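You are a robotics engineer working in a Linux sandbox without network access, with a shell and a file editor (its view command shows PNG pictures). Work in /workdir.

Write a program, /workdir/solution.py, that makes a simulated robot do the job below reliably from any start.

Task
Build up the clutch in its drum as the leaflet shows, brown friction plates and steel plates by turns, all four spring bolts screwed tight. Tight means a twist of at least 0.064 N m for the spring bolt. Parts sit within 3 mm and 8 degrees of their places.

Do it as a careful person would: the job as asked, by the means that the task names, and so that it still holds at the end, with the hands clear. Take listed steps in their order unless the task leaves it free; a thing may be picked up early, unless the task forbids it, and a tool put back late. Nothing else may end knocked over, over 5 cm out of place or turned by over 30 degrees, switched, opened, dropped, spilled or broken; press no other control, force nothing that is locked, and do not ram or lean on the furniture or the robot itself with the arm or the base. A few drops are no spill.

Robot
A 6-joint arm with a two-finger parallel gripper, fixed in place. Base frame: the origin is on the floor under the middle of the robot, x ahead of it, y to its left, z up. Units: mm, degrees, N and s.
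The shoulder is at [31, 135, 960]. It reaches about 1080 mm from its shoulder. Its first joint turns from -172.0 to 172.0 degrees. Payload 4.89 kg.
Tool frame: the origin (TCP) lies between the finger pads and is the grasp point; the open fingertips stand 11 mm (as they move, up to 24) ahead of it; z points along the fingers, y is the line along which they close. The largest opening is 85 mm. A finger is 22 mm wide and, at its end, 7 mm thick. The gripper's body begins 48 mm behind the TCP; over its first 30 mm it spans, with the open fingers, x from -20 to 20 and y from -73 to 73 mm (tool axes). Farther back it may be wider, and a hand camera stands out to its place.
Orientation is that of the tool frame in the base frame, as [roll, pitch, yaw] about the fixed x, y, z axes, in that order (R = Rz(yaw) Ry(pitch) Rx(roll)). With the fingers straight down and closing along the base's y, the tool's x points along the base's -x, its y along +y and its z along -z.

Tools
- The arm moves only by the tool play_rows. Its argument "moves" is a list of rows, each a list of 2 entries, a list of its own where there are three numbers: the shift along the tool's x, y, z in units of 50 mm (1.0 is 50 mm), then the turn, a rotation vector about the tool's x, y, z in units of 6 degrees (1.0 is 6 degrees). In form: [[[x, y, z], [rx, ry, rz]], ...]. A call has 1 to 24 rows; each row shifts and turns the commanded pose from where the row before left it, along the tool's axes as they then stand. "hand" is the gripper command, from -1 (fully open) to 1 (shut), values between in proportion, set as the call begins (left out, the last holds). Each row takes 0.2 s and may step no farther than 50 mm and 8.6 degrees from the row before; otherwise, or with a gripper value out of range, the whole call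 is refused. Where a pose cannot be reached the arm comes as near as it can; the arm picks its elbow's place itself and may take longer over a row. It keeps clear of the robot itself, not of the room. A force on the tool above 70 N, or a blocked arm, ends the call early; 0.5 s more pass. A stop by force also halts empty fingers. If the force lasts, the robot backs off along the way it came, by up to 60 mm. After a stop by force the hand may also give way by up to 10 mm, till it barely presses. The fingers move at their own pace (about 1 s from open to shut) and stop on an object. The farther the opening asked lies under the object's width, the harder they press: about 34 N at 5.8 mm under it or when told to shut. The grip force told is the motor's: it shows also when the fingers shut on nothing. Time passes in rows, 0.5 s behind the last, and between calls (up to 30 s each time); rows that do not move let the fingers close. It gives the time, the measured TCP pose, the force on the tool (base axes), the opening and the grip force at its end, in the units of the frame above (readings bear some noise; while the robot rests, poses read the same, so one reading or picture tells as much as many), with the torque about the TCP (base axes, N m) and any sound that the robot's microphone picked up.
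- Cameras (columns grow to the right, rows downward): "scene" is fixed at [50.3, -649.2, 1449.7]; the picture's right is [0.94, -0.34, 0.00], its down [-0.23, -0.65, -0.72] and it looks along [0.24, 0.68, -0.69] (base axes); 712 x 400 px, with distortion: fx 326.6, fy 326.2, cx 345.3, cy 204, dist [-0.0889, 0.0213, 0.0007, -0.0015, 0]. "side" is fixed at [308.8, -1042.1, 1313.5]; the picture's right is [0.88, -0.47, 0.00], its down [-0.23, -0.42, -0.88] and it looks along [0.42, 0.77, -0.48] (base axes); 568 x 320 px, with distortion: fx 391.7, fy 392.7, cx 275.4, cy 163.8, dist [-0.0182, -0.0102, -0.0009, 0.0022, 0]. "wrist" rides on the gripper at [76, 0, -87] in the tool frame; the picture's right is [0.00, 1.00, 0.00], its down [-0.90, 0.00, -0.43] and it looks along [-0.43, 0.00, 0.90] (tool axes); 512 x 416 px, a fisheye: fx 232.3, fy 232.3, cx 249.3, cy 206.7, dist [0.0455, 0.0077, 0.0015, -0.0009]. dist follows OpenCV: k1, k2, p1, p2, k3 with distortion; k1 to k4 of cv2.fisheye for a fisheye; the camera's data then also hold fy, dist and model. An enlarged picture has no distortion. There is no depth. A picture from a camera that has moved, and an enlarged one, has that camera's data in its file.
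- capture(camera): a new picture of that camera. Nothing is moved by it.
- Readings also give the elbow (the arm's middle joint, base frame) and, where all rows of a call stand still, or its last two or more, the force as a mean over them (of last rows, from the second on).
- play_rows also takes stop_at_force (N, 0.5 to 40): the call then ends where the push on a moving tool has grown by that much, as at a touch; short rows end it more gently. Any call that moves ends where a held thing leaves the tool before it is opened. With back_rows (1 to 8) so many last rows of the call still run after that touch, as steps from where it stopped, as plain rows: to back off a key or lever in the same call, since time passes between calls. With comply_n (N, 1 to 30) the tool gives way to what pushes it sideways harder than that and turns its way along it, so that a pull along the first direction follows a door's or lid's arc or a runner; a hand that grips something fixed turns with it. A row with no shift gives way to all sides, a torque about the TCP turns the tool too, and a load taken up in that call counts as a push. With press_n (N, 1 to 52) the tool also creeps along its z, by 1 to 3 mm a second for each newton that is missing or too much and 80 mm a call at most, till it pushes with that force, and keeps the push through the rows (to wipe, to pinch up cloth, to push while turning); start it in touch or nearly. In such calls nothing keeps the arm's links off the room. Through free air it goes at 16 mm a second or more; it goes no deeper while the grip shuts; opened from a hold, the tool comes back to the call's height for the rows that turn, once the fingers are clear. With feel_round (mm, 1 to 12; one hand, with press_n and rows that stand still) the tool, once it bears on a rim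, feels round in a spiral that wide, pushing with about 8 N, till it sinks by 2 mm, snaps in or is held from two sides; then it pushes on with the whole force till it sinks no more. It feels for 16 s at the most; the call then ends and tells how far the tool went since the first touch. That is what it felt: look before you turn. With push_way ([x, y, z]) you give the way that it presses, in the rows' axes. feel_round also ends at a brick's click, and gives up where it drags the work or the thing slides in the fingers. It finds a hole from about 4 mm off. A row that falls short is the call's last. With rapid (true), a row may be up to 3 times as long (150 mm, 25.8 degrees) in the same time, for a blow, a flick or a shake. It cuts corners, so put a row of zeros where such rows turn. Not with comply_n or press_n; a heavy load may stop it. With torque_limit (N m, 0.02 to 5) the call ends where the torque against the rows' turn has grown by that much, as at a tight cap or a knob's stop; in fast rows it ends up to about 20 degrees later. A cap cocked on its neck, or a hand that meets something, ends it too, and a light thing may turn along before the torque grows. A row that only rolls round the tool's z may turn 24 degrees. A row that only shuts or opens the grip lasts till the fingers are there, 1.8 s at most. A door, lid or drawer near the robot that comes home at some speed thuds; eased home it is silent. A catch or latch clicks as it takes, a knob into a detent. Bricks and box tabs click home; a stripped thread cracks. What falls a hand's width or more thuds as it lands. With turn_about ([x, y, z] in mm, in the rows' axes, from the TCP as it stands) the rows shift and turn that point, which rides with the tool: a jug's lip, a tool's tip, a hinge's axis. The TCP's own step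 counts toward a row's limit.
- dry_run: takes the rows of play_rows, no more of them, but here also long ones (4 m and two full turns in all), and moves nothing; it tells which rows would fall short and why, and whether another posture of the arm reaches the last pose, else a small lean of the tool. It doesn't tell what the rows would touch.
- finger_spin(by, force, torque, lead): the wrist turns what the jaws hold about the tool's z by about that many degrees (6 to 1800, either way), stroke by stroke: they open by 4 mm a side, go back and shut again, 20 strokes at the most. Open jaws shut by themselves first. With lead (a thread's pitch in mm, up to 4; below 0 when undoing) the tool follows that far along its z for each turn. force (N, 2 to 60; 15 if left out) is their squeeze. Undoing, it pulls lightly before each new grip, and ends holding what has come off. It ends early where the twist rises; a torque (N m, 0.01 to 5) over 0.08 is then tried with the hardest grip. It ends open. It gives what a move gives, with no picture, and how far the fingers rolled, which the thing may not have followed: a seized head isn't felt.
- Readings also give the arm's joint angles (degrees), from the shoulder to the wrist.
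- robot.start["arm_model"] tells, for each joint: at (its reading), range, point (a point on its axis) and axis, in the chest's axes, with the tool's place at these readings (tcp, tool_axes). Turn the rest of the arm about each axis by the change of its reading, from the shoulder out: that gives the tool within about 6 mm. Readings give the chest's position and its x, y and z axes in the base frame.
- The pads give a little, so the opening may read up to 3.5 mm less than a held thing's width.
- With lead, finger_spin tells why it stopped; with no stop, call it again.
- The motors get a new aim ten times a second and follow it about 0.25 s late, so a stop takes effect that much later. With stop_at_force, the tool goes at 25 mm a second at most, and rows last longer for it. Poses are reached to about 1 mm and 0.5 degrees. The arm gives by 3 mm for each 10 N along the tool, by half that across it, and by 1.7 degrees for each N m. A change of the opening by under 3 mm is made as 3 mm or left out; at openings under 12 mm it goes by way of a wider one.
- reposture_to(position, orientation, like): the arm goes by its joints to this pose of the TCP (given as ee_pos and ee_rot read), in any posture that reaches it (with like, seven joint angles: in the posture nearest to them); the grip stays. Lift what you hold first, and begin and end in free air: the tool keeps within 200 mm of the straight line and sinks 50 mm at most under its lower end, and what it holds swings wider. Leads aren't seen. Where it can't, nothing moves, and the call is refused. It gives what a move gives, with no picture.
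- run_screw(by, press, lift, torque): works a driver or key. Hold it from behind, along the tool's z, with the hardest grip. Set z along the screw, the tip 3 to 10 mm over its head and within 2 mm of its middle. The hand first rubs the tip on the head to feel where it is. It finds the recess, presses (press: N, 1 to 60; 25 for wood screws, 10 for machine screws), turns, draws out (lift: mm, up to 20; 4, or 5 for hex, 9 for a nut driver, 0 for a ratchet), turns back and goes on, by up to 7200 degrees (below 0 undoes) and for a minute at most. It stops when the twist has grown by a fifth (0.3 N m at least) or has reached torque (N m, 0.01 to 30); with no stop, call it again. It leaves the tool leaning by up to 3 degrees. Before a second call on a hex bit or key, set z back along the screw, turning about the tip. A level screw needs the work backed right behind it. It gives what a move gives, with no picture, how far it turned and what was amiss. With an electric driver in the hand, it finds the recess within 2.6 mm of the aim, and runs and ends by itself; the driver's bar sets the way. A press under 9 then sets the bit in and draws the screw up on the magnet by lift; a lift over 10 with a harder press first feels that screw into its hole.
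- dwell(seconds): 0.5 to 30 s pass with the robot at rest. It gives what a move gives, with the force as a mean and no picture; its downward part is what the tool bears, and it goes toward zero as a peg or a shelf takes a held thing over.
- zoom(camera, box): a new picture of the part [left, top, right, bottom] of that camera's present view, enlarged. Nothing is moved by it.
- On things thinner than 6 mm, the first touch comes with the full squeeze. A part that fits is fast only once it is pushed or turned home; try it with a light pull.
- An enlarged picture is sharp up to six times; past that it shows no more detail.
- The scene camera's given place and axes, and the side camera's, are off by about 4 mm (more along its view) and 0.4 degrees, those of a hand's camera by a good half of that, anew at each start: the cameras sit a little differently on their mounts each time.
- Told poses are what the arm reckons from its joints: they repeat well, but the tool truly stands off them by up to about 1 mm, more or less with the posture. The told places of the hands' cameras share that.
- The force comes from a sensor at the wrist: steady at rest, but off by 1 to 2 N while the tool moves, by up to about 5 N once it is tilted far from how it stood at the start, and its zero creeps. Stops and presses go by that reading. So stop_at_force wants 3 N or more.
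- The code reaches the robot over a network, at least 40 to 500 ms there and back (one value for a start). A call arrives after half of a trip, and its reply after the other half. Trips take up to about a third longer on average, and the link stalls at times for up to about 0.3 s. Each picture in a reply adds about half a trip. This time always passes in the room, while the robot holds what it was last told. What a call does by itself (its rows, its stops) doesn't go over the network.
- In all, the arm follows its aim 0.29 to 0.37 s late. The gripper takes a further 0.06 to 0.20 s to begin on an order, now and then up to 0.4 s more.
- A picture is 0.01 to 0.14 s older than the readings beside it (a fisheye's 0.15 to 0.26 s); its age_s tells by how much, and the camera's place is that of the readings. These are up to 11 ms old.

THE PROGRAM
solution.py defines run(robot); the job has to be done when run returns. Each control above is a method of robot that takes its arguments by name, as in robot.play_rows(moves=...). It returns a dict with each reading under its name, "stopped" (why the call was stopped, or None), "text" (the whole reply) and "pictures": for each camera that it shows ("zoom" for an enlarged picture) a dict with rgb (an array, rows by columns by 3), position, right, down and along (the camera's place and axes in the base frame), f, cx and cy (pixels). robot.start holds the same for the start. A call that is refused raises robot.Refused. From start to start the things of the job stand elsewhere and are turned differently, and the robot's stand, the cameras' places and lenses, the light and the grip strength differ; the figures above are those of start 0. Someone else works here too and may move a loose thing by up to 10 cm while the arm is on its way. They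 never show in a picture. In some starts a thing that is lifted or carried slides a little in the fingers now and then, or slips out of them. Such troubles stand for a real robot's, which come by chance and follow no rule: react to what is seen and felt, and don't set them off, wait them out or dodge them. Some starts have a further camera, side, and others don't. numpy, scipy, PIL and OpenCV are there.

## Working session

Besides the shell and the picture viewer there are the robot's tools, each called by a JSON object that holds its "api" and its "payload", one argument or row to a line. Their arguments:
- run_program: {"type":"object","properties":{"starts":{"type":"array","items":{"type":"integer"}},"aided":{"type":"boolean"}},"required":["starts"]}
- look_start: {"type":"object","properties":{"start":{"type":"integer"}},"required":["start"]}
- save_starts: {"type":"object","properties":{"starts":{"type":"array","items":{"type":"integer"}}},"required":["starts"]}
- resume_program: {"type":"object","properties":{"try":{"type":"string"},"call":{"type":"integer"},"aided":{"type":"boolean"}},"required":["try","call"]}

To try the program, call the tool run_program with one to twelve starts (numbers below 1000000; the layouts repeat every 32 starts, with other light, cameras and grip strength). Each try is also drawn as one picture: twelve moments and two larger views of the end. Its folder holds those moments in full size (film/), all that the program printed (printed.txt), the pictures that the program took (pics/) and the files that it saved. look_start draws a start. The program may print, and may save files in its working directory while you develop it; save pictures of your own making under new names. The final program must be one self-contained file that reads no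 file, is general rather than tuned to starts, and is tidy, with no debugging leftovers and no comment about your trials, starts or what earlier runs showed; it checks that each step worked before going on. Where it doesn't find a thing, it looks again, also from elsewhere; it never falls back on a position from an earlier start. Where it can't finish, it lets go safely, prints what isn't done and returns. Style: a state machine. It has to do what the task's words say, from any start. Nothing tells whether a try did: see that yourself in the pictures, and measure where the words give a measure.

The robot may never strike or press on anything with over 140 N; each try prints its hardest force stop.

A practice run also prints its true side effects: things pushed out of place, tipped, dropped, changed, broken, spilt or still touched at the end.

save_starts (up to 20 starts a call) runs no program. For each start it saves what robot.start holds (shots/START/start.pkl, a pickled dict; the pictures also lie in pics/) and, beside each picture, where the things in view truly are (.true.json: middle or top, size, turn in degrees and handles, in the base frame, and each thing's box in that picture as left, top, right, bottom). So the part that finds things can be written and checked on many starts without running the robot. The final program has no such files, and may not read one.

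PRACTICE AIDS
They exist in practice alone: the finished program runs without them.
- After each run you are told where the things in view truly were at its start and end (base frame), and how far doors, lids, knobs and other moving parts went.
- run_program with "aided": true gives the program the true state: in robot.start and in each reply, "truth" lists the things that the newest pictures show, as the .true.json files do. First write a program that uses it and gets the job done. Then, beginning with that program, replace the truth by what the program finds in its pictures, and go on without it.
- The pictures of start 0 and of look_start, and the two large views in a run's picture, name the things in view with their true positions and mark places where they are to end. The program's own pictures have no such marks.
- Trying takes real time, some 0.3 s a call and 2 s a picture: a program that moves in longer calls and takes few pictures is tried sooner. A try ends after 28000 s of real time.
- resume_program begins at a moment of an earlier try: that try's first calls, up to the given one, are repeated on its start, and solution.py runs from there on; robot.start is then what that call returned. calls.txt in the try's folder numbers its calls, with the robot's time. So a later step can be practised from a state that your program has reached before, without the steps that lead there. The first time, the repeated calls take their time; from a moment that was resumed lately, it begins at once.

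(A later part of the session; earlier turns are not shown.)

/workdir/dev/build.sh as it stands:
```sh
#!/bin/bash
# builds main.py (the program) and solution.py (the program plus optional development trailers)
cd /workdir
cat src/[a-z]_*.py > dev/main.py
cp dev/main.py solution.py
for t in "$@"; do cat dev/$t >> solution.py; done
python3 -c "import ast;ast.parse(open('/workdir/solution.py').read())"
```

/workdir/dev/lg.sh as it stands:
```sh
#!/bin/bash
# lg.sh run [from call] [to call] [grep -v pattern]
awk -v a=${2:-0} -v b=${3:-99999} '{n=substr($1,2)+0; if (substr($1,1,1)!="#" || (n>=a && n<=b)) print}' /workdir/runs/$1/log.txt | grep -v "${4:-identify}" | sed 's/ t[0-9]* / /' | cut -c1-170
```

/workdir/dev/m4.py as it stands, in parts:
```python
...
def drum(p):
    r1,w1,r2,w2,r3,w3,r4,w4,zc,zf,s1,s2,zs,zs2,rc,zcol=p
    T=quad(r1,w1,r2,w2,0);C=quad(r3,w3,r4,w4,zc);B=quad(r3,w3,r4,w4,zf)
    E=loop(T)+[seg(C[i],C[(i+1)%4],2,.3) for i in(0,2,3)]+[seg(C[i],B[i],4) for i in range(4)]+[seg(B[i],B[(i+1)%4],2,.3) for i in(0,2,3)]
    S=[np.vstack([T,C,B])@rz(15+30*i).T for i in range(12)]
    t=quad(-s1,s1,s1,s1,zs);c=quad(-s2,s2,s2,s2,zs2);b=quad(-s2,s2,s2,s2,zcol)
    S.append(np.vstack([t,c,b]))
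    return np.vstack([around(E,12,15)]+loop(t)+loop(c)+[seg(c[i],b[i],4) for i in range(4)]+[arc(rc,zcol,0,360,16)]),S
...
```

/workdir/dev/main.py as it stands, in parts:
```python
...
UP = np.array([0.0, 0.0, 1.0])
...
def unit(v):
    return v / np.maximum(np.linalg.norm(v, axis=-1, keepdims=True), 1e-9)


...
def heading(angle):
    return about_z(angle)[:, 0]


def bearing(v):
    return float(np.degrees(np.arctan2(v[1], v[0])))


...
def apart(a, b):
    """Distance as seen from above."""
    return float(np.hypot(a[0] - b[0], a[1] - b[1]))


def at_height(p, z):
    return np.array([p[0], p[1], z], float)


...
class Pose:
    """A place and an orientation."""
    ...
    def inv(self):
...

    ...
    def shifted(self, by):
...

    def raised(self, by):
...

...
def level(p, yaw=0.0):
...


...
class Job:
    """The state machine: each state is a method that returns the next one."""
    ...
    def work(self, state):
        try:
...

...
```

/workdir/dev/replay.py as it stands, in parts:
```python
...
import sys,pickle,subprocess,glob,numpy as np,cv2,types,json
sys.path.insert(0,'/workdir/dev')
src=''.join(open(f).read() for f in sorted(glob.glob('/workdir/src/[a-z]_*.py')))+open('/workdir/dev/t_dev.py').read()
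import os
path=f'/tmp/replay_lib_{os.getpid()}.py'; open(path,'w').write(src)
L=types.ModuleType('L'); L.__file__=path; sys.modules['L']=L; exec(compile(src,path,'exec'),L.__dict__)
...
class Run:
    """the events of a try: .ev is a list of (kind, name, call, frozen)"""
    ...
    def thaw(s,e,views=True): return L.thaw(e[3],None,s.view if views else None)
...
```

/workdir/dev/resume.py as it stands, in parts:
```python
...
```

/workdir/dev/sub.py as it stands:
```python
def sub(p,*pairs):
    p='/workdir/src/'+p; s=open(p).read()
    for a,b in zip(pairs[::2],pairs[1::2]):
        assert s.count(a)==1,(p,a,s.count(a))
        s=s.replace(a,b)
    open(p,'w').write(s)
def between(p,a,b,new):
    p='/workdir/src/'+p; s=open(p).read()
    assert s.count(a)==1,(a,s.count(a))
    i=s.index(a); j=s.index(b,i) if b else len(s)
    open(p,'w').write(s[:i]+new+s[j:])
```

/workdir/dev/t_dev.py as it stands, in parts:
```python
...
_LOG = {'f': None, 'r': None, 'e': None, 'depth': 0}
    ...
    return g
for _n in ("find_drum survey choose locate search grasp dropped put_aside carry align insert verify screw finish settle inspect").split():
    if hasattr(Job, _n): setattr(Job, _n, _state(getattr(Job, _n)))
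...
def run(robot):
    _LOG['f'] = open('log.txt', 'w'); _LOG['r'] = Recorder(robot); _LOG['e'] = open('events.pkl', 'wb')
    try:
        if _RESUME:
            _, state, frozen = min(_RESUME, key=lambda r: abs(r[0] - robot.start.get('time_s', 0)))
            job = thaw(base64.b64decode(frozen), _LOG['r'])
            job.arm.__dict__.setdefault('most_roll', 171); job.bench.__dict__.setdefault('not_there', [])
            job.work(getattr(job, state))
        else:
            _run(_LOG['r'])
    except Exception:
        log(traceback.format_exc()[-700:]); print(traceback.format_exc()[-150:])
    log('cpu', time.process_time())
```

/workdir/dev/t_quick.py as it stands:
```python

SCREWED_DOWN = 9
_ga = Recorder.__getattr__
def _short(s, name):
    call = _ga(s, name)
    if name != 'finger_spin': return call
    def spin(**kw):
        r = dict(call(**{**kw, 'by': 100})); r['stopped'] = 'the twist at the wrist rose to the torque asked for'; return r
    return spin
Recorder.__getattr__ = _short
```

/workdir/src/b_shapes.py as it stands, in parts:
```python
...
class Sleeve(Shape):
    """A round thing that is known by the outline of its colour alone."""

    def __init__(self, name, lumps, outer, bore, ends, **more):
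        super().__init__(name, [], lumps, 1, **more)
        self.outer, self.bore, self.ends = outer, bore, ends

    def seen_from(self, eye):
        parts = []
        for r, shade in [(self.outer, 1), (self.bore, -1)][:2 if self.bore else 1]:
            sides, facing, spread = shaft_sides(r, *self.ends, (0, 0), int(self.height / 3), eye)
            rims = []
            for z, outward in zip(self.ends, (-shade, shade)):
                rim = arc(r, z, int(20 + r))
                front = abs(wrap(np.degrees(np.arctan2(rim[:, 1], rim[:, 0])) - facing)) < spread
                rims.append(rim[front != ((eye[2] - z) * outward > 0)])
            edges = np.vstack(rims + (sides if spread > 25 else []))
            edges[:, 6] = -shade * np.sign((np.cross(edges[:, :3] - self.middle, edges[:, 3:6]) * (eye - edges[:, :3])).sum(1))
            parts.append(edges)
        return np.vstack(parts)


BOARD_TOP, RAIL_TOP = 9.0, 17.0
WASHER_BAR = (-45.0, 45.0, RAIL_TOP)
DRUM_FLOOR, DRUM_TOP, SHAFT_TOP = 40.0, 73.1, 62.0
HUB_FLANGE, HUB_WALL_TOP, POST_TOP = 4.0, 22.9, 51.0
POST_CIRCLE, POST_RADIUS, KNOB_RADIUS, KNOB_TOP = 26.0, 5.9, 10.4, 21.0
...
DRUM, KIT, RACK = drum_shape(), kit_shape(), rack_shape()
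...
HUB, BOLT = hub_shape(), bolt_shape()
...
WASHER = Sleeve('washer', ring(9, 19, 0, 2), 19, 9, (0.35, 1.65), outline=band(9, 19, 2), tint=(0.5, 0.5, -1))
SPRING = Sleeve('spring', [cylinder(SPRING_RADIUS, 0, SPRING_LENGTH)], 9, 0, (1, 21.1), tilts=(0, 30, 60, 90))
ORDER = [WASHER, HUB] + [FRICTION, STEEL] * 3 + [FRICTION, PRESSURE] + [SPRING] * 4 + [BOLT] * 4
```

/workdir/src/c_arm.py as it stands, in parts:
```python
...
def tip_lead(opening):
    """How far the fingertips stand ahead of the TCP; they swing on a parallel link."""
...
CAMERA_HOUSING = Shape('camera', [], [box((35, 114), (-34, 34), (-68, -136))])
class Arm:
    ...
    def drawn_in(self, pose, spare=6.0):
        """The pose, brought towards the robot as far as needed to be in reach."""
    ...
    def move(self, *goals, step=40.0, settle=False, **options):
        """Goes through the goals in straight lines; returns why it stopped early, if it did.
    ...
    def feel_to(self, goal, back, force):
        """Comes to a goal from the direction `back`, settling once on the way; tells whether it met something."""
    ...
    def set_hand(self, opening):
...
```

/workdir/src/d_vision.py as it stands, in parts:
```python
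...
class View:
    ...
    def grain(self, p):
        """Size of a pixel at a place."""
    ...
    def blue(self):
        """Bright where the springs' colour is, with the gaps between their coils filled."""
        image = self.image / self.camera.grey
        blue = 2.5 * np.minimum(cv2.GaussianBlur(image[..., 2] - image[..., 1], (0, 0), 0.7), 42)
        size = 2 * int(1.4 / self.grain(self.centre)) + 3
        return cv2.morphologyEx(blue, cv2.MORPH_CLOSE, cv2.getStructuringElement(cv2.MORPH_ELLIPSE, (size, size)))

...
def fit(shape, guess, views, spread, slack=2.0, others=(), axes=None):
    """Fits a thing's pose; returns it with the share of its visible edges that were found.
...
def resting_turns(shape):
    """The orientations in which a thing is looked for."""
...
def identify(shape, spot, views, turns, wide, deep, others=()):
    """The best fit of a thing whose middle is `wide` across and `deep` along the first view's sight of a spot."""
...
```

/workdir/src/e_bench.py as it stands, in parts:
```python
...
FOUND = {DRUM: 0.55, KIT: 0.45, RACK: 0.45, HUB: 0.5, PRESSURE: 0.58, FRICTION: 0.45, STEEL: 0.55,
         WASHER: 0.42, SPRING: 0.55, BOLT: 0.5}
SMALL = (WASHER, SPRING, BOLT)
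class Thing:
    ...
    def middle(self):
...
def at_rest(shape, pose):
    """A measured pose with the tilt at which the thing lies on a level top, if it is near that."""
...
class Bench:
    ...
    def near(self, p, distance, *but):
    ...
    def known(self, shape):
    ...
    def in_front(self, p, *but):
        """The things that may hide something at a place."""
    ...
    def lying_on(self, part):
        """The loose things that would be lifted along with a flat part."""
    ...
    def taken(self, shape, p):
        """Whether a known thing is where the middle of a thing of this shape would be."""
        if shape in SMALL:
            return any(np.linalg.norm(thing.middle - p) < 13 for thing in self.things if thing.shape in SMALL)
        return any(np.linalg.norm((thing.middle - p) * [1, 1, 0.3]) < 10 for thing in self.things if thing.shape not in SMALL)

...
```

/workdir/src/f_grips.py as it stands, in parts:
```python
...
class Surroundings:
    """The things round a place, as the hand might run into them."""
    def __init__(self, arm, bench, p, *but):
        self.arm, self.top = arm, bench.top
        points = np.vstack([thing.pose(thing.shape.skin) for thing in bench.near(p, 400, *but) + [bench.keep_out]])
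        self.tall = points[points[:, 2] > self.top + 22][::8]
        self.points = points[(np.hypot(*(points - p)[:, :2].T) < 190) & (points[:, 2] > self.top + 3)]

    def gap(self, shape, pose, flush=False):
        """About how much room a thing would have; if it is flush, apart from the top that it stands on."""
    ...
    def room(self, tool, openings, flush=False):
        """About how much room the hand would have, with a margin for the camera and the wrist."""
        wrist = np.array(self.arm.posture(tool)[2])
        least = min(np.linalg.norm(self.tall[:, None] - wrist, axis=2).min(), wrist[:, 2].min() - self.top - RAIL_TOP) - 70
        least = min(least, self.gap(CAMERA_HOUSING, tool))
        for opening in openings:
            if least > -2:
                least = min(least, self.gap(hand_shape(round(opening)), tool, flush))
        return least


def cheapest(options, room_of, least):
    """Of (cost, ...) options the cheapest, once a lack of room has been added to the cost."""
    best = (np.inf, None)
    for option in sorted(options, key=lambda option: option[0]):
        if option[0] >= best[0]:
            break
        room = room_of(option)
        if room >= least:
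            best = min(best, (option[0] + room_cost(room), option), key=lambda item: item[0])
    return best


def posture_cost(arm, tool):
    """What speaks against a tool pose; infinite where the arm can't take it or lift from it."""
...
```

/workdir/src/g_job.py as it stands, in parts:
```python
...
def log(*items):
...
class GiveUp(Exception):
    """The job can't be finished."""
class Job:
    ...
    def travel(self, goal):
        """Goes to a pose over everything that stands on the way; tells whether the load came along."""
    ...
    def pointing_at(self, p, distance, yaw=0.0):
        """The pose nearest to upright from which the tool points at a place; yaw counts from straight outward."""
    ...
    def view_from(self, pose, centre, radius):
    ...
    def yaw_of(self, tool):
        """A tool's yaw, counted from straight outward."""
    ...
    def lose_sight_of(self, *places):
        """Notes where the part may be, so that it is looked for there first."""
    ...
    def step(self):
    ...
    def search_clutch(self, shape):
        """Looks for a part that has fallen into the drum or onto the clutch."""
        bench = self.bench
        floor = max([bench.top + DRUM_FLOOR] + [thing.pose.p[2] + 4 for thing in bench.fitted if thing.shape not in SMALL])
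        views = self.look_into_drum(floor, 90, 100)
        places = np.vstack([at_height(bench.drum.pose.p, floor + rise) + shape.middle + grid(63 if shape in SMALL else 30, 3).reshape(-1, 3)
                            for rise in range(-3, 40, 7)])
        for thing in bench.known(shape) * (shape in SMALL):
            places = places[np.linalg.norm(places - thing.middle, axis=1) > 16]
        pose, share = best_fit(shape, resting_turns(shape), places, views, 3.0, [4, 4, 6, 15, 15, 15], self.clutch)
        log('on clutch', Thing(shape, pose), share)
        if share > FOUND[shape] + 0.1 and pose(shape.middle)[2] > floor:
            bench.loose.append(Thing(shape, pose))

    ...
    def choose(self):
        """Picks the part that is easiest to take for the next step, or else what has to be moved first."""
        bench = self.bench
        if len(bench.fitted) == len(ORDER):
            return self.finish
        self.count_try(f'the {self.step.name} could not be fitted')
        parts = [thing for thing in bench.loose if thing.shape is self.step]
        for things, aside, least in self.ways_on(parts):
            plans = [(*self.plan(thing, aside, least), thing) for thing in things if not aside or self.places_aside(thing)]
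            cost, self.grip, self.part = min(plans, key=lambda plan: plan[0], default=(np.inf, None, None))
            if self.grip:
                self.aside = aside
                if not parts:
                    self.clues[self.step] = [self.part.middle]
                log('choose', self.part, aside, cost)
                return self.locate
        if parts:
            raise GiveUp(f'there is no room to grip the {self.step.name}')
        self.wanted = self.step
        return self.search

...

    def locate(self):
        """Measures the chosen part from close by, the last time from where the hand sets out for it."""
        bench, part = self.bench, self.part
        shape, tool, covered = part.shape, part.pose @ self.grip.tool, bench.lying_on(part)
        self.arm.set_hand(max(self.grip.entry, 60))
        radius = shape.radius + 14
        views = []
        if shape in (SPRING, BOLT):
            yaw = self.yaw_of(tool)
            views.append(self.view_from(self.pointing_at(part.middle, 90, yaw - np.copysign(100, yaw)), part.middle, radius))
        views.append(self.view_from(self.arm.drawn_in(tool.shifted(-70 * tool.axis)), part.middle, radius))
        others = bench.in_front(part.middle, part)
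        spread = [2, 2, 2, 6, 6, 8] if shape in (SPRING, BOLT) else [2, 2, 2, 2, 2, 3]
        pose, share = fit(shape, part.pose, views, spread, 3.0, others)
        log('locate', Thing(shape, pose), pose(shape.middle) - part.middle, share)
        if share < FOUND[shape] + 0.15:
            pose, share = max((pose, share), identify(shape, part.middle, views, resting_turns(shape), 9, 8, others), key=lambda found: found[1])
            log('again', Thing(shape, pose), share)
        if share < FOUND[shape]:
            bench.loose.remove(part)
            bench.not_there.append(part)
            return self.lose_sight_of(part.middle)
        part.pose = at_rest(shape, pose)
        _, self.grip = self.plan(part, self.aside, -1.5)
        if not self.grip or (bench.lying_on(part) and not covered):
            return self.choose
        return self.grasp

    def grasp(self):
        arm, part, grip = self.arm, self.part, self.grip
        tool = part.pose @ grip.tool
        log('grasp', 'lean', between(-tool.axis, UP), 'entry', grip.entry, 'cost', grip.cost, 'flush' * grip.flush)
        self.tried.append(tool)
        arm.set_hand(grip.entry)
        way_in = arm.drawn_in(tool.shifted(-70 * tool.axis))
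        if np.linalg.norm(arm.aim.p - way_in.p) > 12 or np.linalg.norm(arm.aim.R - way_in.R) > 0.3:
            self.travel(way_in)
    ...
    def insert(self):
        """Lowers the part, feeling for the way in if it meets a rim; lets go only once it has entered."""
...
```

```bash
cd /workdir; cp -r src /tmp/src_before_drag; cat > /tmp/e2.py <<'E'
import sys; sys.path.insert(0,'/workdir/dev')
from sub import *
sub('d_vision.py',"""        blue = 2.5 * np.minimum(cv2.GaussianBlur(image[..., 2] - image[..., 1], (0, 0), 0.7), 42)
        size = 2 * int(1.4 / self.grain(self.centre)) + 3""","""        blue = 3.75 * np.minimum(cv2.GaussianBlur(image[..., 2] - image[..., 1], (0, 0), 0.7), 28)
        size = 2 * int(2.2 / self.grain(self.centre)) + 3""")
sub('b_shapes.py','''    """A round thing that is known by the outline of its colour alone."""

    def __init__(self, name, lumps, outer, bore, ends, **more):
        super().__init__(name, [], lumps, 1, **more)
        self.outer, self.bore, self.ends = outer, bore, ends

    def seen_from(self, eye):
        parts = []
        for r, shade in [(self.outer, 1), (self.bore, -1)][:2 if self.bore else 1]:''','''    """A round thing that is known by the outline of its colour alone; a coil looks slimmer from the side."""

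    def __init__(self, name, lumps, outer, bore, ends, slimmer=0.0, **more):
        super().__init__(name, [], lumps, 1, **more)
        self.outer, self.bore, self.ends, self.slimmer = outer, bore, ends, slimmer

    def seen_from(self, eye):
        parts, broadside = [], (1 - unit(eye - self.middle)[2] ** 2) ** 4
        for r, shade in [(self.outer - self.slimmer * broadside, 1), (self.bore, -1)][:2 if self.bore else 1]:''',
"9, 0, (1, 21.1), tilts=","9, 0, (1, 21.1), 0.6, tilts=",
"WASHER_BAR = (-45.0, 45.0, RAIL_TOP)\n","WASHER_BAR = (-45.0, 45.0, RAIL_TOP)\nBENCH_END, BENCH_FRONT = 600.0, 280.0       # from the drum; a wall may stand at either end\n")
sub('e_bench.py',"WASHER: 0.42, SPRING: 0.55,","WASHER: 0.42, SPRING: 0.5,",
"""        if shape in SMALL:
            return any(np.linalg.norm(thing.middle - p) < 13 for thing in self.things if thing.shape in SMALL)
""","""        if shape in (SPRING, BOLT) and DRUM.gap(self.drum.pose.inv([p])) < 0:
            return True
        if shape in SMALL:
            return any(np.linalg.norm(thing.middle - p) < 13 for thing in self.things if thing.shape in SMALL)
""")
sub('f_grips.py',"""        self.arm, self.top = arm, bench.top
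""","""        self.arm, self.top, self.from_drum = arm, bench.top, bench.drum.pose.inv
""","""        least = min(least, self.gap(CAMERA_HOUSING, tool))
""","""        least = min(least, BENCH_END - 65 - abs(self.from_drum(wrist - 70 * tool.axis)[:, 1]).max(),
                    BENCH_END - abs(self.from_drum(tool(CAMERA_HOUSING.corners))[:, 1]).max(), self.gap(CAMERA_HOUSING, tool))
""",'''

def cheapest(options''','''
    def openness(self, p):
        """How far a small thing at a place would lie from all that stands up round it, the tall things counting more."""
        points = self.points[self.points[:, 2] > p[2]] - p
        return min(45.0, (np.hypot(*points[:, :2].T) - 0.5 * points[:, 2]).min(initial=np.inf))


def cheapest(options''')
open('/workdir/src/f_grips.py','a').write('''

def plan_drag(surroundings, part, tools, tried):
    """Which of the tool poses on a part draws it best into the open, and by what shift; None if there is no way."""
    options = []
    jammed = min(0.0, surroundings.gap(part.shape, part.pose.raised(2))) - 0.5
    for way in range(0, 360, 15):
        repeats = sum(apart(part.middle, old.p) < 8 and old.R[:, 0] @ heading(way) > 0.8 for old in tried)
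        for length in range(5, 65, 5):
            there = part.pose.shifted(length * heading(way))
            if surroundings.gap(part.shape, there.raised(2)) < jammed or surroundings.from_drum(there.p)[0] < 45 - BENCH_FRONT:
                break
            cost = 15 * repeats + length / 10 - surroundings.openness(there(part.shape.middle))
            options += [(cost + posture_cost(surroundings.arm, tool), tool, length * heading(way)) for tool in tools if length > 10]

    def room_of(option):
        _, tool, shift = option
        return min(surroundings.room(tool.shifted(share * shift), [0]) for share in (0, 0.33, 0.67, 1))
    _, option = cheapest(options, room_of, 0.8)
    return option and option[1:]
''')
sub('g_job.py',"""        for thing in bench.known(shape) * (shape in SMALL):
            places = places[np.linalg.norm(places - thing.middle, axis=1) > 16]
""","""        for thing in bench.things * (shape in SMALL):
            if thing.shape in SMALL:
                places = places[np.linalg.norm(places - thing.middle, axis=1) > (16 if thing.shape is shape else 13)]
""","""        if share > FOUND[shape] + 0.1 and pose(shape.middle)[2] > floor:
""","""        plausible = share > FOUND[shape] and not bench.taken(shape, pose(shape.middle)) if shape in SMALL else share > FOUND[shape] + 0.1
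        if plausible and pose(shape.middle)[2] > floor:
""","""        if parts:
            raise GiveUp(f'there is no room to grip the {self.step.name}')
""","""        if parts:
            self.part = parts[self.tries % len(parts)]
            return self.drag
""")
between('g_job.py',"    def locate(self):","    def grasp(self):",'''    def measure_loose(self, views):
        """Measures the chosen part anew; if it isn't there, it is struck off."""
        bench, part, shape = self.bench, self.part, self.part.shape
        others = bench.in_front(part.middle, part)
        spread = [2, 2, 2, 6, 6, 8] if shape in (SPRING, BOLT) else [2, 2, 2, 2, 2, 3]
        pose, share = fit(shape, part.pose, views, spread, 3.0, others)
        log('locate', Thing(shape, pose), pose(shape.middle) - part.middle, share)
        if share < FOUND[shape] + 0.15:
            pose, share = max((pose, share), identify(shape, part.middle, views, resting_turns(shape), 9, 8, others), key=lambda found: found[1])
            log('again', Thing(shape, pose), share)
        if share < FOUND[shape]:
            bench.loose.remove(part)
            bench.not_there.append(part)
            return False
        part.pose = at_rest(shape, pose)
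        return True

    def locate(self):
        """Measures the chosen part from close by, the last time from where the hand sets out for it."""
        bench, part = self.bench, self.part
        tool, covered = part.pose @ self.grip.tool, bench.lying_on(part)
        poses, yaw = [self.arm.drawn_in(tool.shifted(-70 * tool.axis))], self.yaw_of(tool)
        if part.shape in (SPRING, BOLT):
            poses.insert(0, self.pointing_at(part.middle, 90, yaw - np.copysign(100, yaw)))
        self.arm.set_hand(max(self.grip.entry, 60))
        if not self.measure_loose([self.view_from(pose, part.middle, part.shape.radius + 14) for pose in poses]):
            return self.lose_sight_of(part.middle)
        _, self.grip = self.plan(part, self.aside, -1.5)
        if not self.grip or (bench.lying_on(part) and not covered):
            return self.choose
        return self.grasp

    def drag(self):
        """Draws a part that can't be gripped where it lies into the open, with the shut fingers on its top."""
        arm, part = self.arm, self.part
        arm.set_hand(60)
        poses = [self.pointing_at(part.middle, 90, yaw) for yaw in (-50, 50)]
        if not self.measure_loose([self.view_from(pose, part.middle, part.shape.radius + 14) for pose in poses]):
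            return self.lose_sight_of(part.middle)
        if self.plan(part, True, -1.5)[1]:
            return self.choose
        skin = part.pose(part.shape.skin)
        top = skin[skin[:, 2] > skin[:, 2].max() - 1]
        touch = top[np.linalg.norm(top - top.mean(0), axis=1).argmin()]
        tools = [self.pointing_at(touch, tip_lead(0), yaw) for yaw in range(-150, 151, 30)]
        plan = plan_drag(Surroundings(arm, self.bench, part.middle, part), part, tools, self.tried)
        log('drag', plan)
        if not plan:
            raise GiveUp(f'there is no room to grip the {part.shape.name}')
        tool, shift = plan
        self.tried.append(level(part.middle, bearing(shift)))
        arm.set_hand(0)
        self.travel(tool.raised(30))
        if arm.feel_to(tool.raised(-5), UP * 13, 4):
            log('on top', arm.pose.p - tool.p, arm.force)
            pressed = Pose(at_height(tool.p, arm.pose.p[2] - 1.5), tool.R)
            arm.move(pressed, pressed.shifted(shift), step=5, stop_at_force=20)
            log('dragged', arm.pose.p - tool.p, arm.force, arm.reading['stopped'])
        arm.move(arm.aim.raised(30), step=10)
        self.bench.loose.remove(part)
        return self.lose_sight_of(part.middle + shift)

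''')
E
python3 /tmp/e2.py; cat > /tmp/t4.py <<'E'
import sys,time; sys.path.insert(0,'/workdir/dev')
from replay import *
L._LOG['f']=sys.stdout
for run,sel in (('043_start320',lambda t:t.shape is L.WASHER),('043_start335',lambda t:abs(t.middle[0]-712.8)<1)):
    R=Run(run)
    e=[e for e in R.ev if e[0]=='state' and e[1]=='choose'][-1]
    job=R.thaw(e); b=job.bench; part=[t for t in b.loose if sel(t)][0]
    skin = part.pose(part.shape.skin); top = skin[skin[:, 2] > skin[:, 2].max() - 1]
    touch = top[np.linalg.norm(top - top.mean(0), axis=1).argmin()]
    tools = [job.pointing_at(touch, L.tip_lead(0), yaw) for yaw in range(-150, 151, 30)]
    t=time.time(); S=L.Surroundings(job.arm,b,part.middle,part); plan=L.plan_drag(S,part,tools,[])
    L.log(run,part,plan,time.time()-t,S.openness(part.middle))
    for t in b.near(part.middle,40,part): L.log('   ',t)
    if plan:
        part.pose=part.pose.shifted(plan[1]); L.log(S.openness(part.middle),job.plan(part,True,0.8)[0])
E
python3 /tmp/t4.py
```

```text
 043_start320 <washer [717.7 -220.3 743.7] y0 t3.4> None 85.08 -2.68
     <drum [818.7 -215.8 780.2] y0 t0.0>
     <base [818.7 -215.8 743.6] y0 t0.0>
     <kit [653.6 -281.8 753.3] y0 t0.3>
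     <spring [718.0 -252.7 759.4] y-7 t0.8>
 043_start335 <bolt [712.8 -230.9 750.1] y93 t112.9> (P[712.9 -226.4 783.8][29.9 177.5 0.0], [-30.0 52.0 0.0]) 0.77 13.22
     <drum [820.8 -214.4 780.3] y-0 t0.0>
     <base [820.8 -214.4 743.7] y-0 t0.0>
     <kit [640.8 -297.0 753.4] y7 t0.2>
 45.00 38.92
```

```bash
cd /workdir; cat > /tmp/e3.py <<'E'
import sys; sys.path.insert(0,'/workdir/dev')
from sub import *
between('f_grips.py',"def plan_drag(",None,'''def plan_drag(surroundings, part, tools, tried):
    """Which of the tool poses on a part draws it best into the open, and by what shift; None if there is no way."""
    jammed = min(0.0, surroundings.gap(part.shape, part.pose.raised(2))) - 0.5

    def passable(shift):
        there = part.pose.shifted(shift + 2 * UP)
        return surroundings.gap(part.shape, there) > jammed and surroundings.from_drum(there.p)[0] > 45 - BENCH_FRONT
    options = []
    for way in range(0, 360, 15):
        repeats = sum(apart(part.middle, old.p) < 8 and old.R[:, 0] @ heading(way) > 0.8 for old in tried)
        shifts = list(itertools.takewhile(passable, np.outer(range(5, 65, 5), heading(way))))
        for shift in shifts[2::3]:
            cost = 15 * repeats + np.linalg.norm(shift) / 10 - surroundings.openness(part.middle + shift)
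            options += [(cost + posture_cost(surroundings.arm, tool), tool, shift) for tool in tools]

    def room_of(option):
        _, tool, shift = option
        return min(surroundings.room(tool.shifted(share * shift), [0]) for share in (0, 0.33, 0.67, 1))
    _, option = cheapest(options, room_of, 0.8)
    return option and option[1:]
''')
E
python3 /tmp/e3.py; python3 /tmp/t4.py; sed -i 's/"find_drum survey choose locate search grasp/"find_drum survey choose locate search drag grasp/' dev/t_dev.py
python3 dev/resume.py 043_start320:73:choose 043_start335:638:choose 043_start333:683:search 043_start328:560:search 043_start325:814:choose; grep -n "search\|DROP" runs/043_start328/log.txt | tail -5; dev/lg.sh 043_start328 520 700 | cut -c1-120
```

```text
 043_start320 <washer [717.7 -220.3 743.7] y0 t3.4> None 33.87 -2.68
     <drum [818.7 -215.8 780.2] y0 t0.0>
     <base [818.7 -215.8 743.6] y0 t0.0>
     <kit [653.6 -281.8 753.3] y0 t0.3>
     <spring [718.0 -252.7 759.4] y-7 t0.8>
 043_start335 <bolt [712.8 -230.9 750.1] y93 t112.9> (P[712.9 -226.4 783.8][29.9 177.5 0.0], [-30.0 52.0 0.0]) 0.50 13.22
     <drum [820.8 -214.4 780.3] y-0 t0.0>
     <base [820.8 -214.4 743.7] y-0 t0.0>
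     <kit [640.8 -297.0 753.4] y7 t0.2>
 45.00 38.92
043_start320 state choose call 73 time 160.0
043_start335 state choose call 638 time 1455.6
043_start333 state search call 560 time 1312.1
043_start328 state search call 547 time 1442.3
043_start325 state choose call 814 time 1938.0
78:#124 t331 DROP washer 68.35
153:#279 t777 DROP hub 5.05
278:#478 t1227 DROP pressure 11.82
298:#522 t1326 DROP spring 83.07
361:#665 t1899 DROP spring 24.79
#520 gripped 18.80 20.80
#522 DROP spring 83.07
#523 SOUND thud
#523 dropped the held thing left the tool P[809.3 -234.1 882.3][46.3 173.9 0.3]
#531 choose <spring [803.3 -279.3 760.6] y6 t4.1> False 0.82
#536 locate <spring [803.7 -278.4 760.3] y6 t4.0> [0.4 1.0 -0.3] 0.06
#536 again <spring [798.1 -284.0 750.9] y-93 t66.5> 0.36
#541 choose <spring [789.7 -185.3 760.5] y7 t1.8> False 1.70
#547 locate <spring [793.0 -185.5 760.9] y7 t2.2> [3.3 -0.2 0.4] 0.08
#547 again <spring [793.0 -185.5 760.9] y7 t2.2> 0.08
#556 choose <spring [782.7 -304.7 754.1] y126 t59.9> False 28.74
#561 locate <spring [782.7 -304.6 753.7] y122 t62.1> [-0.0 0.1 -0.4] 0.87
#561 grasp lean 6.89 entry 24 cost 21.20 
#566 down False 0.05 [-0.1 0.2 0.0]
#567 gripped 17.60 20.60
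#568 carry 17.03 [853.3 -195.9 811.2]
#571 held spring [-0.0 0.6 0.3] [-0.1 -3.5 -0.2] 0.60
#571 place [0.0 0.0 0.0] 0.00
#573 insert True 21.43 [-0.4 0.0 21.4] [2.0 -0.1 4.2]
#575 felt [-2.5 0.0 -2.1] [2.5 -0.1 4.8]
#582 verify spring [-1.1 -0.7 -0.2] 0.68 0.42 1.00
#582 hub 89.54 0.86
#582 choose <spring [795.3 -335.4 749.6] y-166 t82.1> False 21.05
#587 locate <spring [794.6 -335.8 750.9] y-169 t78.7> [-0.7 -0.3 1.3] 0.76
#587 grasp lean 22.73 entry 28 cost 12.87 
#592 down False 0.01 [1.2 -0.2 0.5]
#593 gripped 17.60 20.50
#594 carry 19.50 [852.9 -232.7 818.7]
#596 held spring [-0.1 0.6 0.0] [0.0 -4.6 -0.0] 0.71
#596 place [0.0 0.0 0.0] 0.00
#598 insert True 14.73 [0.5 -0.1 14.7] [-0.4 0.4 -1.8]
#600 felt [-0.5 -0.4 4.7] [-0.9 -0.2 -4.0]
#601 felt on [-0.6 -0.7 4.2] [-0.7 0.5 5.6]
#608 verify spring [-0.2 0.7 -0.3] 0.95 0.58 0.90
#608 hub 89.78 0.93
#608 choose <spring [859.8 -318.0 750.1] y-61 t100.7> True 14.95
#613 locate <spring [859.7 -318.4 750.0] y-51 t89.2> [-0.1 -0.4 -0.1] 0.71
#613 grasp lean 2.00 entry 28 cost 12.00 
#619 down False 0.23 [-0.6 0.3 0.2]
#620 gripped 17.60 20.20
#621 aside 15.25 P[689.3 -160.8 750.2][-73.8 55.0 36.4]
#626 choose <spring [692.0 -150.4 749.9] y47 t90.2> False 22.98
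#631 locate <spring [692.8 -150.1 748.8] y48 t95.8> [0.8 0.3 -1.1] 0.74
#631 grasp lean 34.05 entry 28 cost 20.87 
#636 down False -0.02 [-0.4 0.6 -0.3]
#637 gripped 17.60 16.90
#638 carry 32.73 [889.7 -233.0 825.7]
#641 held spring [-1.8 0.5 -0.2] [-0.1 0.7 -0.1] 0.65
#641 place [0.0 0.0 0.0] 0.00
#643 insert True 6.95 [0.1 -0.4 6.9] [2.7 -0.9 2.9]
#645 felt [-0.3 -0.1 -11.4] [2.8 -1.4 3.3]
#652 verify spring [-0.4 0.1 0.1] 0.69 0.15 0.98
#652 hub 90.06 0.94
#652 choose <spring [774.7 -201.9 749.3] y161 t94.8> False 76.99
#657 locate <spring [775.3 -201.9 748.7] y160 t93.9> [0.6 -0.0 -0.6] 0.70
#657 again <spring [775.2 -202.0 748.8] y162 t93.4> 0.73
#657 grasp lean 34.38 entry 24 cost 21.20 
#662 down False 0.97 [0.0 0.6 0.9]
#663 gripped 17.60 16.90
#665 DROP spring 24.79
#666 dropped the held thing left the tool P[893.5 -177.2 876.6][83.9 -100.0 44.6]
#687 on clutch <spring [828.1 -210.3 819.5] y-24 t94.1> 0.54
```

```bash
cd /workdir; python3 dev/resume.py 043_start320:73:choose 043_start335:626:search 043_start333:688:search 043_start328:670:search 043_start325:814:choose; cat > /tmp/e4.py <<'E'
s=open('/workdir/dev/t_dev.py').read()
s=s.replace("job.work(getattr(job, state))","job.tries = 0; job.work(getattr(job, state))")
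open('/workdir/dev/t_dev.py','w').write(s)
E
python3 /tmp/e4.py; cat dev/t_stop.py; cat > dev/t_s1.py <<'E'

_choose3 = Job.choose
def _until3(self):
    first = self.__dict__.setdefault('first_step', len(self.bench.fitted))
    return None if len(self.bench.fitted) > first + (first > 14) * 3 else _choose3(self)
Job.choose = _until3
E
dev/build.sh t_dev.py t_quick.py t_res.py t_s1.py
```

```text
043_start320 state choose call 73 time 160.0
043_start335 state search call 624 time 1428.7
043_start333 state search call 686 time 1578.0
043_start328 state search call 669 time 1904.9
043_start325 state choose call 814 time 1938.0

_choose = Job.choose
def _until(self):
    self.__dict__.setdefault('first', len(self.bench.fitted))
    if len(self.bench.fitted) >= self.first + 2: return None
    return _choose(self)
Job.choose = _until
```

{"api": "resume_program", "payload": {
  "try": "043_start335",
  "call": 624
}}

```text
start 335: the program ran to its end; ended at 2495 s after 422 calls; force stops 0; side effects: spring bolt on the floor; picture: runs/044_start335/film.png
truly, at the start (base frame, mm): bronze thrust washer middle [590.0, -259.0, 758.0], turned -82.0 degrees; clutch hub middle [660.0, -137.0, 765.0], turned -96.0 degrees; brown friction plate middle [681.0, 188.0, 759.0], turned -78.0 degrees; steel plate middle [842.0, -471.0, 758.0], turned -83.0 degrees; brown friction plate middle [711.0, 41.0, 759.0], turned -68.0 degrees; steel plate middle [840.0, -621.0, 758.0], turned -70.0 degrees; brown friction plate middle [838.0, 220.0, 759.0], turned -58.0 degrees; steel plate middle [680.0, -619.0, 758.0], turned -56.0 degrees; brown friction plate middle [868.0, 73.0, 759.0], turned -48.0 degrees; pressure plate middle [734.0, -478.0, 765.0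], turned 10.0 degrees; blue clutch spring middle [679.0, -247.0, 760.0], turned -82.0 degrees; blue clutch spring middle [727.0, -296.0, 753.0], turned -78.0 degrees; blue clutch spring middle [872.0, -320.0, 751.0], turned -160.0 degrees; blue clutch spring middle [646.0, -342.0, 760.0], turned -82.0 degrees; spring bolt middle [634.0, -253.0, 765.0], turned -82.0 degrees; spring bolt middle [640.0, -298.0, 765.0], turned -82.0 degrees
truly, at the end (base frame, mm): bronze thrust washer middle [820.0, -215.0, 781.0], turned 52.0 degrees; clutch hub middle [820.0, -215.0, 807.0], turned -90.0 degrees; brown friction plate middle [820.0, -215.0, 799.0], turned -120.0 degrees; steel plate middle [820.0, -215.0, 790.0], turned -90.0 degrees; brown friction plate middle [820.0, -215.0, 804.0], turned -90.0 degrees; steel plate middle [820.0, -215.0, 801.0], turned -60.0 degrees; brown friction plate middle [820.0, -215.0, 793.0], turned -90.0 degrees; steel plate middle [820.0, -215.0, 796.0], turned -60.0 degrees; brown friction plate middle [820.0, -215.0, 788.0], turned -60.0 degrees; pressure plate middle [819.0, -215.0, 816.0], turned 180.0 degrees; blue clutch spring middle [839.0, -196.0, 821.0], turned 0.0 degrees; blue clutch spring middle [802.0, -233.0, 821.0], turned 12.0 degrees; blue clutch spring middle [801.0, -196.0, 821.0], turned -135.0 degrees; blue clutch spring middle [839.0, -233.0, 821.0], turned 58.0 degrees; spring bolt middle [802.0, -196.0, 839.0], turned -63.0 degrees; spring bolt middle [839.0, -197.0, 839.0], turned -148.0 degrees
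Not finished: no bolt was found. Still to be fitted: bolt.
```

{"api": "resume_program", "payload": {
  "try": "043_start320",
  "call": 73
}}

```text
start 320: the program ran to its end; ended at 234 s after 7 calls; force stops 0; side effects: none; picture: runs/045_start320/film.png
truly, at the start (base frame, mm): bronze thrust washer middle [610.0, -236.0, 758.0], turned -90.0 degrees; clutch hub middle [626.0, -127.0, 765.0], turned -94.0 degrees; brown friction plate middle [692.0, 204.0, 759.0], turned -98.0 degrees; steel plate middle [826.0, -452.0, 758.0], turned -85.0 degrees; brown friction plate middle [669.0, 56.0, 759.0], turned -88.0 degrees; steel plate middle [821.0, -602.0, 758.0], turned -71.0 degrees; brown friction plate middle [850.0, 180.0, 759.0], turned -78.0 degrees; steel plate middle [661.0, -597.0, 758.0], turned -57.0 degrees; brown friction plate middle [828.0, 32.0, 759.0], turned -68.0 degrees; pressure plate middle [792.0, -446.0, 769.0], turned 18.0 degrees; blue clutch spring middle [719.0, -252.0, 760.0], turned 173.0 degrees; blue clutch spring middle [759.0, -274.0, 759.0], turned 72.0 degrees; blue clutch spring middle [813.0, -329.0, 751.0], turned 178.0 degrees; blue clutch spring middle [655.0, -326.0, 760.0], turned -90.0 degrees; spring bolt middle [655.0, -236.0, 765.0], turned -90.0 degrees; spring bolt middle [655.0, -281.0, 765.0], turned -90.0 degrees
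truly, at the end (base frame, mm): bronze thrust washer middle [720.0, -219.0, 748.0], turned -37.0 degrees; clutch hub middle [626.0, -127.0, 765.0], turned -94.0 degrees; brown friction plate middle [692.0, 204.0, 759.0], turned -98.0 degrees; steel plate middle [826.0, -452.0, 758.0], turned -85.0 degrees; brown friction plate middle [669.0, 56.0, 759.0], turned -88.0 degrees; steel plate middle [821.0, -602.0, 758.0], turned -71.0 degrees; brown friction plate middle [850.0, 180.0, 759.0], turned -78.0 degrees; steel plate middle [661.0, -597.0, 758.0], turned -57.0 degrees; brown friction plate middle [828.0, 32.0, 759.0], turned -68.0 degrees; pressure plate middle [792.0, -446.0, 769.0], turned 18.0 degrees; blue clutch spring middle [719.0, -252.0, 760.0], turned 173.0 degrees; blue clutch spring middle [759.0, -274.0, 759.0], turned 72.0 degrees; blue clutch spring middle [813.0, -329.0, 751.0], turned 178.0 degrees; blue clutch spring middle [655.0, -326.0, 760.0], turned -90.0 degrees; spring bolt middle [655.0, -236.0, 765.0], turned -90.0 degrees; spring bolt middle [655.0, -281.0, 765.0], turned -90.0 degrees
Not finished: there is no room to grip the washer. Still to be fitted: washer, hub, friction plate, steel plate, friction plate, steel plate, friction plate, steel plate, friction plate, pressure plate, spring, spring, spring, spring, bolt, bolt, bolt, bolt.
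```

{"api": "resume_program", "payload": {
  "try": "043_start328",
  "call": 669
}}

```text
start 328: the program ran to its end; ended at 2016 s after 43 calls; force stops 0; side effects: none; picture: runs/046_start328/film.png
truly, at the start (base frame, mm): bronze thrust washer middle [660.0, -236.0, 758.0], turned -90.0 degrees; clutch hub middle [690.0, -130.0, 765.0], turned -95.0 degrees; brown friction plate middle [781.0, 222.0, 759.0], turned -101.0 degrees; steel plate middle [922.0, -497.0, 758.0], turned -97.0 degrees; brown friction plate middle [752.0, 75.0, 759.0], turned -91.0 degrees; steel plate middle [885.0, -642.0, 758.0], turned -83.0 degrees; brown friction plate middle [938.0, 192.0, 759.0], turned -81.0 degrees; steel plate middle [730.0, -603.0, 758.0], turned -69.0 degrees; brown friction plate middle [909.0, 44.0, 759.0], turned -71.0 degrees; pressure plate middle [729.0, -503.0, 769.0], turned 114.0 degrees; blue clutch spring middle [788.0, -186.0, 759.0], turned 54.0 degrees; blue clutch spring middle [801.0, -280.0, 759.0], turned -174.0 degrees; blue clutch spring middle [794.0, -336.0, 749.0], turned -90.0 degrees; blue clutch spring middle [705.0, -326.0, 760.0], turned -90.0 degrees; spring bolt middle [705.0, -236.0, 765.0], turned -90.0 degrees; spring bolt middle [705.0, -281.0, 765.0], turned -90.0 degrees
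truly, at the end (base frame, mm): bronze thrust washer middle [871.0, -215.0, 781.0], turned -65.0 degrees; clutch hub middle [870.0, -215.0, 807.0], turned -90.0 degrees; brown friction plate middle [870.0, -215.0, 804.0], turned -120.0 degrees; steel plate middle [870.0, -215.0, 790.0], turned -90.0 degrees; brown friction plate middle [870.0, -215.0, 799.0], turned -120.0 degrees; steel plate middle [870.0, -215.0, 796.0], turned 30.0 degrees; brown friction plate middle [870.0, -215.0, 788.0], turned -90.0 degrees; steel plate middle [870.0, -215.0, 801.0], turned -60.0 degrees; brown friction plate middle [870.0, -215.0, 793.0], turned -90.0 degrees; pressure plate middle [868.0, -215.0, 816.0], turned 0.0 degrees; blue clutch spring middle [888.0, -197.0, 821.0], turned 57.0 degrees; blue clutch spring middle [888.0, -233.0, 821.0], turned 160.0 degrees; blue clutch spring middle [851.0, -234.0, 821.0], turned -26.0 degrees; blue clutch spring middle [851.0, -197.0, 821.0], turned 67.0 degrees; spring bolt middle [842.0, 133.0, 757.0], turned -107.0 degrees; spring bolt middle [704.0, -280.0, 765.0], turned -91.0 degrees
```

{"api": "resume_program", "payload": {
  "try": "043_start333",
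  "call": 686
}}

```text
start 333: the program ran to its end; ended at 2126 s after 227 calls; force stops 0; side effects: none; picture: runs/047_start333/film.png
truly, at the start (base frame, mm): bronze thrust washer middle [710.0, -136.0, 758.0], turned -90.0 degrees; clutch hub middle [729.0, -34.0, 765.0], turned -96.0 degrees; brown friction plate middle [741.0, 277.0, 759.0], turned -87.0 degrees; steel plate middle [916.0, -349.0, 758.0], turned -73.0 degrees; brown friction plate middle [748.0, 127.0, 759.0], turned -77.0 degrees; steel plate middle [942.0, -497.0, 758.0], turned -59.0 degrees; brown friction plate middle [901.0, 284.0, 759.0], turned -67.0 degrees; steel plate middle [784.0, -524.0, 758.0], turned -45.0 degrees; brown friction plate middle [907.0, 134.0, 759.0], turned -57.0 degrees; pressure plate middle [898.0, -375.0, 769.0], turned 50.0 degrees; blue clutch spring middle [862.0, -50.0, 759.0], turned -47.0 degrees; blue clutch spring middle [797.0, -157.0, 760.0], turned -123.0 degrees; blue clutch spring middle [955.0, -221.0, 751.0], turned -117.0 degrees; blue clutch spring middle [755.0, -226.0, 760.0], turned -90.0 degrees; spring bolt middle [755.0, -136.0, 765.0], turned -90.0 degrees; spring bolt middle [755.0, -181.0, 765.0], turned -90.0 degrees
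truly, at the end (base frame, mm): bronze thrust washer middle [920.0, -115.0, 781.0], turned -121.0 degrees; clutch hub middle [920.0, -115.0, 807.0], turned -90.0 degrees; brown friction plate middle [920.0, -115.0, 799.0], turned -120.0 degrees; steel plate middle [920.0, -116.0, 801.0], turned -90.0 degrees; brown friction plate middle [920.0, -115.0, 804.0], turned -90.0 degrees; steel plate middle [920.0, -115.0, 796.0], turned -60.0 degrees; brown friction plate middle [920.0, -115.0, 788.0], turned -90.0 degrees; steel plate middle [920.0, -115.0, 790.0], turned -60.0 degrees; brown friction plate middle [920.0, -115.0, 793.0], turned -90.0 degrees; pressure plate middle [920.0, -116.0, 816.0], turned -90.0 degrees; blue clutch spring middle [938.0, -133.0, 821.0], turned 123.0 degrees; blue clutch spring middle [902.0, -133.0, 821.0], turned -10.0 degrees; blue clutch spring middle [901.0, -98.0, 821.0], turned -92.0 degrees; blue clutch spring middle [937.0, -97.0, 821.0], turned -23.0 degrees; spring bolt middle [938.0, -134.0, 839.0], turned 148.0 degrees; spring bolt middle [902.0, -97.0, 839.0], turned 148.0 degrees
Not finished: no bolt was found. Still to be fitted: bolt.
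```

{"api": "resume_program", "payload": {
  "try": "043_start325",
  "call": 814
}}

```text
start 325: the program ran to its end; ended at 2604 s after 262 calls; force stops 0; side effects: none; picture: runs/048_start325/film.png
truly, at the start (base frame, mm): bronze thrust washer middle [710.0, -186.0, 758.0], turned -90.0 degrees; clutch hub middle [752.0, -82.0, 765.0], turned -93.0 degrees; brown friction plate middle [764.0, 239.0, 759.0], turned -95.0 degrees; steel plate middle [968.0, -469.0, 758.0], turned -102.0 degrees; brown friction plate middle [750.0, 89.0, 759.0], turned -85.0 degrees; steel plate middle [918.0, -610.0, 758.0], turned -88.0 degrees; brown friction plate middle [923.0, 224.0, 759.0], turned -75.0 degrees; steel plate middle [767.0, -557.0, 758.0], turned -74.0 degrees; brown friction plate middle [910.0, 75.0, 759.0], turned -65.0 degrees; pressure plate middle [779.0, -507.0, 769.0], turned -12.0 degrees; blue clutch spring middle [800.0, -186.0, 760.0], turned -90.0 degrees; blue clutch spring middle [831.0, -240.0, 760.0], turned 128.0 degrees; blue clutch spring middle [861.0, -294.0, 751.0], turned -71.0 degrees; blue clutch spring middle [755.0, -276.0, 760.0], turned -90.0 degrees; spring bolt middle [755.0, -186.0, 765.0], turned -90.0 degrees; spring bolt middle [755.0, -231.0, 765.0], turned -90.0 degrees
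truly, at the end (base frame, mm): bronze thrust washer middle [920.0, -165.0, 781.0], turned -176.0 degrees; clutch hub middle [920.0, -165.0, 807.0], turned -90.0 degrees; brown friction plate middle [920.0, -165.0, 793.0], turned -120.0 degrees; steel plate middle [920.0, -166.0, 790.0], turned -90.0 degrees; brown friction plate middle [920.0, -165.0, 804.0], turned -90.0 degrees; steel plate middle [919.0, -165.0, 796.0], turned -150.0 degrees; brown friction plate middle [920.0, -165.0, 788.0], turned -90.0 degrees; steel plate middle [920.0, -166.0, 801.0], turned -60.0 degrees; brown friction plate middle [920.0, -165.0, 799.0], turned -90.0 degrees; pressure plate middle [920.0, -165.0, 816.0], turned 0.0 degrees; blue clutch spring middle [938.0, -184.0, 821.0], turned 33.0 degrees; blue clutch spring middle [902.0, -184.0, 821.0], turned -23.0 degrees; blue clutch spring middle [938.0, -147.0, 821.0], turned -8.0 degrees; blue clutch spring middle [901.0, -147.0, 821.0], turned -128.0 degrees; spring bolt middle [901.0, -183.0, 839.0], turned 149.0 degrees; spring bolt middle [938.0, -147.0, 839.0], turned 152.0 degrees
Not finished: no bolt was found. Still to be fitted: bolt.
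```

```bash
cd /workdir; for r in 044_start335 045_start320 046_start328 047_start333 048_start325; do echo == $r; dev/lg.sh $r | grep -v "hub \|place \|held \|on head\|spin \|screwed\|gripped" | cut -c1-140 | head -42; done
```

```text
== 044_start335
#14 on clutch <bolt [819.6 -212.5 817.3] y14 t10.3> 0.49
#34 choose <bolt [774.0 131.2 758.6] y-49 t53.9> False 22.58
#39 locate <bolt [774.6 132.5 757.3] y-51 t52.7> [0.6 1.4 -1.4] 0.70
#39 grasp lean 14.03 entry 30 cost 20.67 
#43 down False -0.30 [0.3 -0.1 -0.3]
#45 carry 18.73 [802.7 -195.8 826.5]
#50 insert True 5.73 [-0.3 0.8 5.7] [-2.7 1.0 0.5]
#52 felt [-1.9 0.4 -0.3] [-2.5 1.8 0.4]
#59 verify bolt [-0.2 0.4 -0.0] 1.31 -113.61 0.84
#76 locate <bolt [712.9 -231.4 750.3] y96 t112.7> [0.1 -0.6 0.2] 0.63
#76 again <bolt [713.0 -231.4 750.3] y95 t112.5> 0.64
#76 drag (P[712.8 -227.5 783.4][30.0 177.5 0.0], [-30.0 52.0 0.0])
#80 on top [0.1 -0.5 0.3] [-2.3 1.5 1.1]
#81 dragged [-30.0 52.0 -1.3] [-1.3 0.9 -0.2] None
#87 choose <bolt [711.7 -215.7 752.0] y100 t179.5> True 63.83
#92 locate <bolt [711.8 -215.6 751.7] y17 t179.6> [0.0 0.1 -0.2] 0.83
#92 grasp lean 48.00 entry 30 cost 52.70 
#98 down False 0.25 [0.5 0.3 1.0]
#100 aside 28.95 P[663.8 -146.0 755.4][57.4 -109.3 59.3]
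#105 choose <bolt [660.9 -156.1 750.2] y95 t114.0> True 39.19
#110 locate <bolt [662.1 -155.4 749.3] y111 t111.6> [1.2 0.8 -0.9] 0.24
#110 again <bolt [660.9 -163.4 751.2] y-48 t175.9> 0.27
#128 on clutch <bolt [797.1 -233.3 838.2] y-105 t173.3> 0.31
#136 choose <bolt [663.7 -155.8 746.8] y-110 t113.6> True 44.10
#141 locate <bolt [664.5 -156.9 749.9] y-111 t113.2> [0.8 -1.1 3.0] 0.60
#141 again <bolt [664.5 -156.9 749.9] y-111 t113.2> 0.60
#141 grasp lean 12.00 entry 30 cost 37.62 
#146 down False -0.54 [0.2 -0.1 -0.6]
#148 aside 14.54 P[658.8 -146.1 741.2][-36.2 45.3 71.0]
#154 choose <bolt [660.9 -137.4 747.5] y77 t54.1> False 17.39
#159 locate <bolt [662.2 -136.9 748.1] y79 t52.2> [1.3 0.5 0.6] 0.65
#159 grasp lean 42.72 entry 21.00 cost 5.73 
#164 down False -0.19 [0.2 -0.4 0.0]
#166 carry 0.78 [802.1 -232.5 826.5]
#170 insert True 6.24 [0.5 0.1 6.2] [-1.0 0.5 1.7]
#172 felt [0.6 -1.7 -0.8] [-1.6 0.6 0.7]
#179 verify bolt [0.1 -0.7 -0.1] 1.84 5.55 0.86
#209 on clutch <bolt [819.6 -210.8 822.4] y1 t4.9> 0.39
#323 on clutch <bolt [819.4 -214.6 818.0] y26 t13.1> 0.29
#420 GiveUp: no bolt was found
#422 cpu 232.45
== 045_start320
#5 locate <washer [718.4 -220.5 746.4] y-0 t15.8> [0.7 -0.3 2.8] 0.77
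#5 drag None
#5 GiveUp: there is no room to grip the washer
#7 cpu 85.44
== 046_start328
#18 on clutch <spring [828.6 -210.3 820.7] y-15 t97.0> 0.64
#18 choose <spring [828.6 -210.3 820.7] y-157 t83.0> False 23.00
#23 locate <spring [829.5 -210.7 818.8] y-156 t88.2> [0.9 -0.4 -1.9] 0.62
#23 again <spring [829.5 -210.7 818.8] y3 t91.6> 0.64
#23 grasp lean 34.04 entry 24 cost 22.87 
#28 down False -0.35 [0.5 -0.8 -0.1]
#30 carry 20.05 [889.8 -196.1 818.7]
#34 insert True 12.82 [-0.4 0.7 12.8] [2.4 -0.1 5.0]
#36 felt [-1.9 -1.6 -9.7] [1.4 0.2 5.4]
#43 verify spring [-0.5 -0.9 -0.4] 0.69 0.41 1.00
#43 cpu 16.11
== 047_start333
#14 on clutch <bolt [918.7 -116.5 822.3] y47 t8.6> 0.41
#126 on clutch <bolt [899.5 -154.4 816.4] y68 t175.3> 0.36
#225 GiveUp: no bolt was found
#227 cpu 38.86
== 048_start325
#0 choose <bolt [836.8 -333.4 753.4] y30 t179.7> True 70.90
#5 locate <bolt [836.6 -333.6 752.3] y48 t178.8> [-0.1 -0.2 -1.0] 0.86
#5 grasp lean 36.00 entry 30 cost 55.08 
#10 down False 0.41 [-0.5 0.2 0.5]
#12 aside 29.90 P[752.3 -90.4 755.3][106.9 51.7 -43.3]
#18 choose <bolt [750.7 -101.7 752.2] y-68 t113.9> True 36.84
#23 locate <bolt [752.9 -102.0 750.3] y-50 t112.8> [2.2 -0.3 -1.8] 0.60
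#23 again <bolt [752.9 -102.0 750.3] y-50 t112.8> 0.60
#23 grasp lean 12.15 entry 30 cost 37.28 
#28 down False -0.43 [0.5 0.0 -0.4]
#30 aside 14.66 P[749.6 -90.9 741.1][-14.1 68.3 129.9]
#36 choose <bolt [751.3 -81.2 747.8] y143 t53.7> False 17.21
#41 locate <bolt [753.8 -81.0 745.9] y111 t51.4> [2.6 0.2 -1.8] 0.37
#41 again <bolt [753.8 -81.0 745.9] y111 t51.4> 0.37
#55 on clutch <bolt [920.5 -171.7 853.2] y42 t5.6> 0.23
#164 on clutch <bolt [915.8 -162.3 818.7] y43 t10.9> 0.34
#260 GiveUp: no bolt was found
#262 cpu 70.69
```

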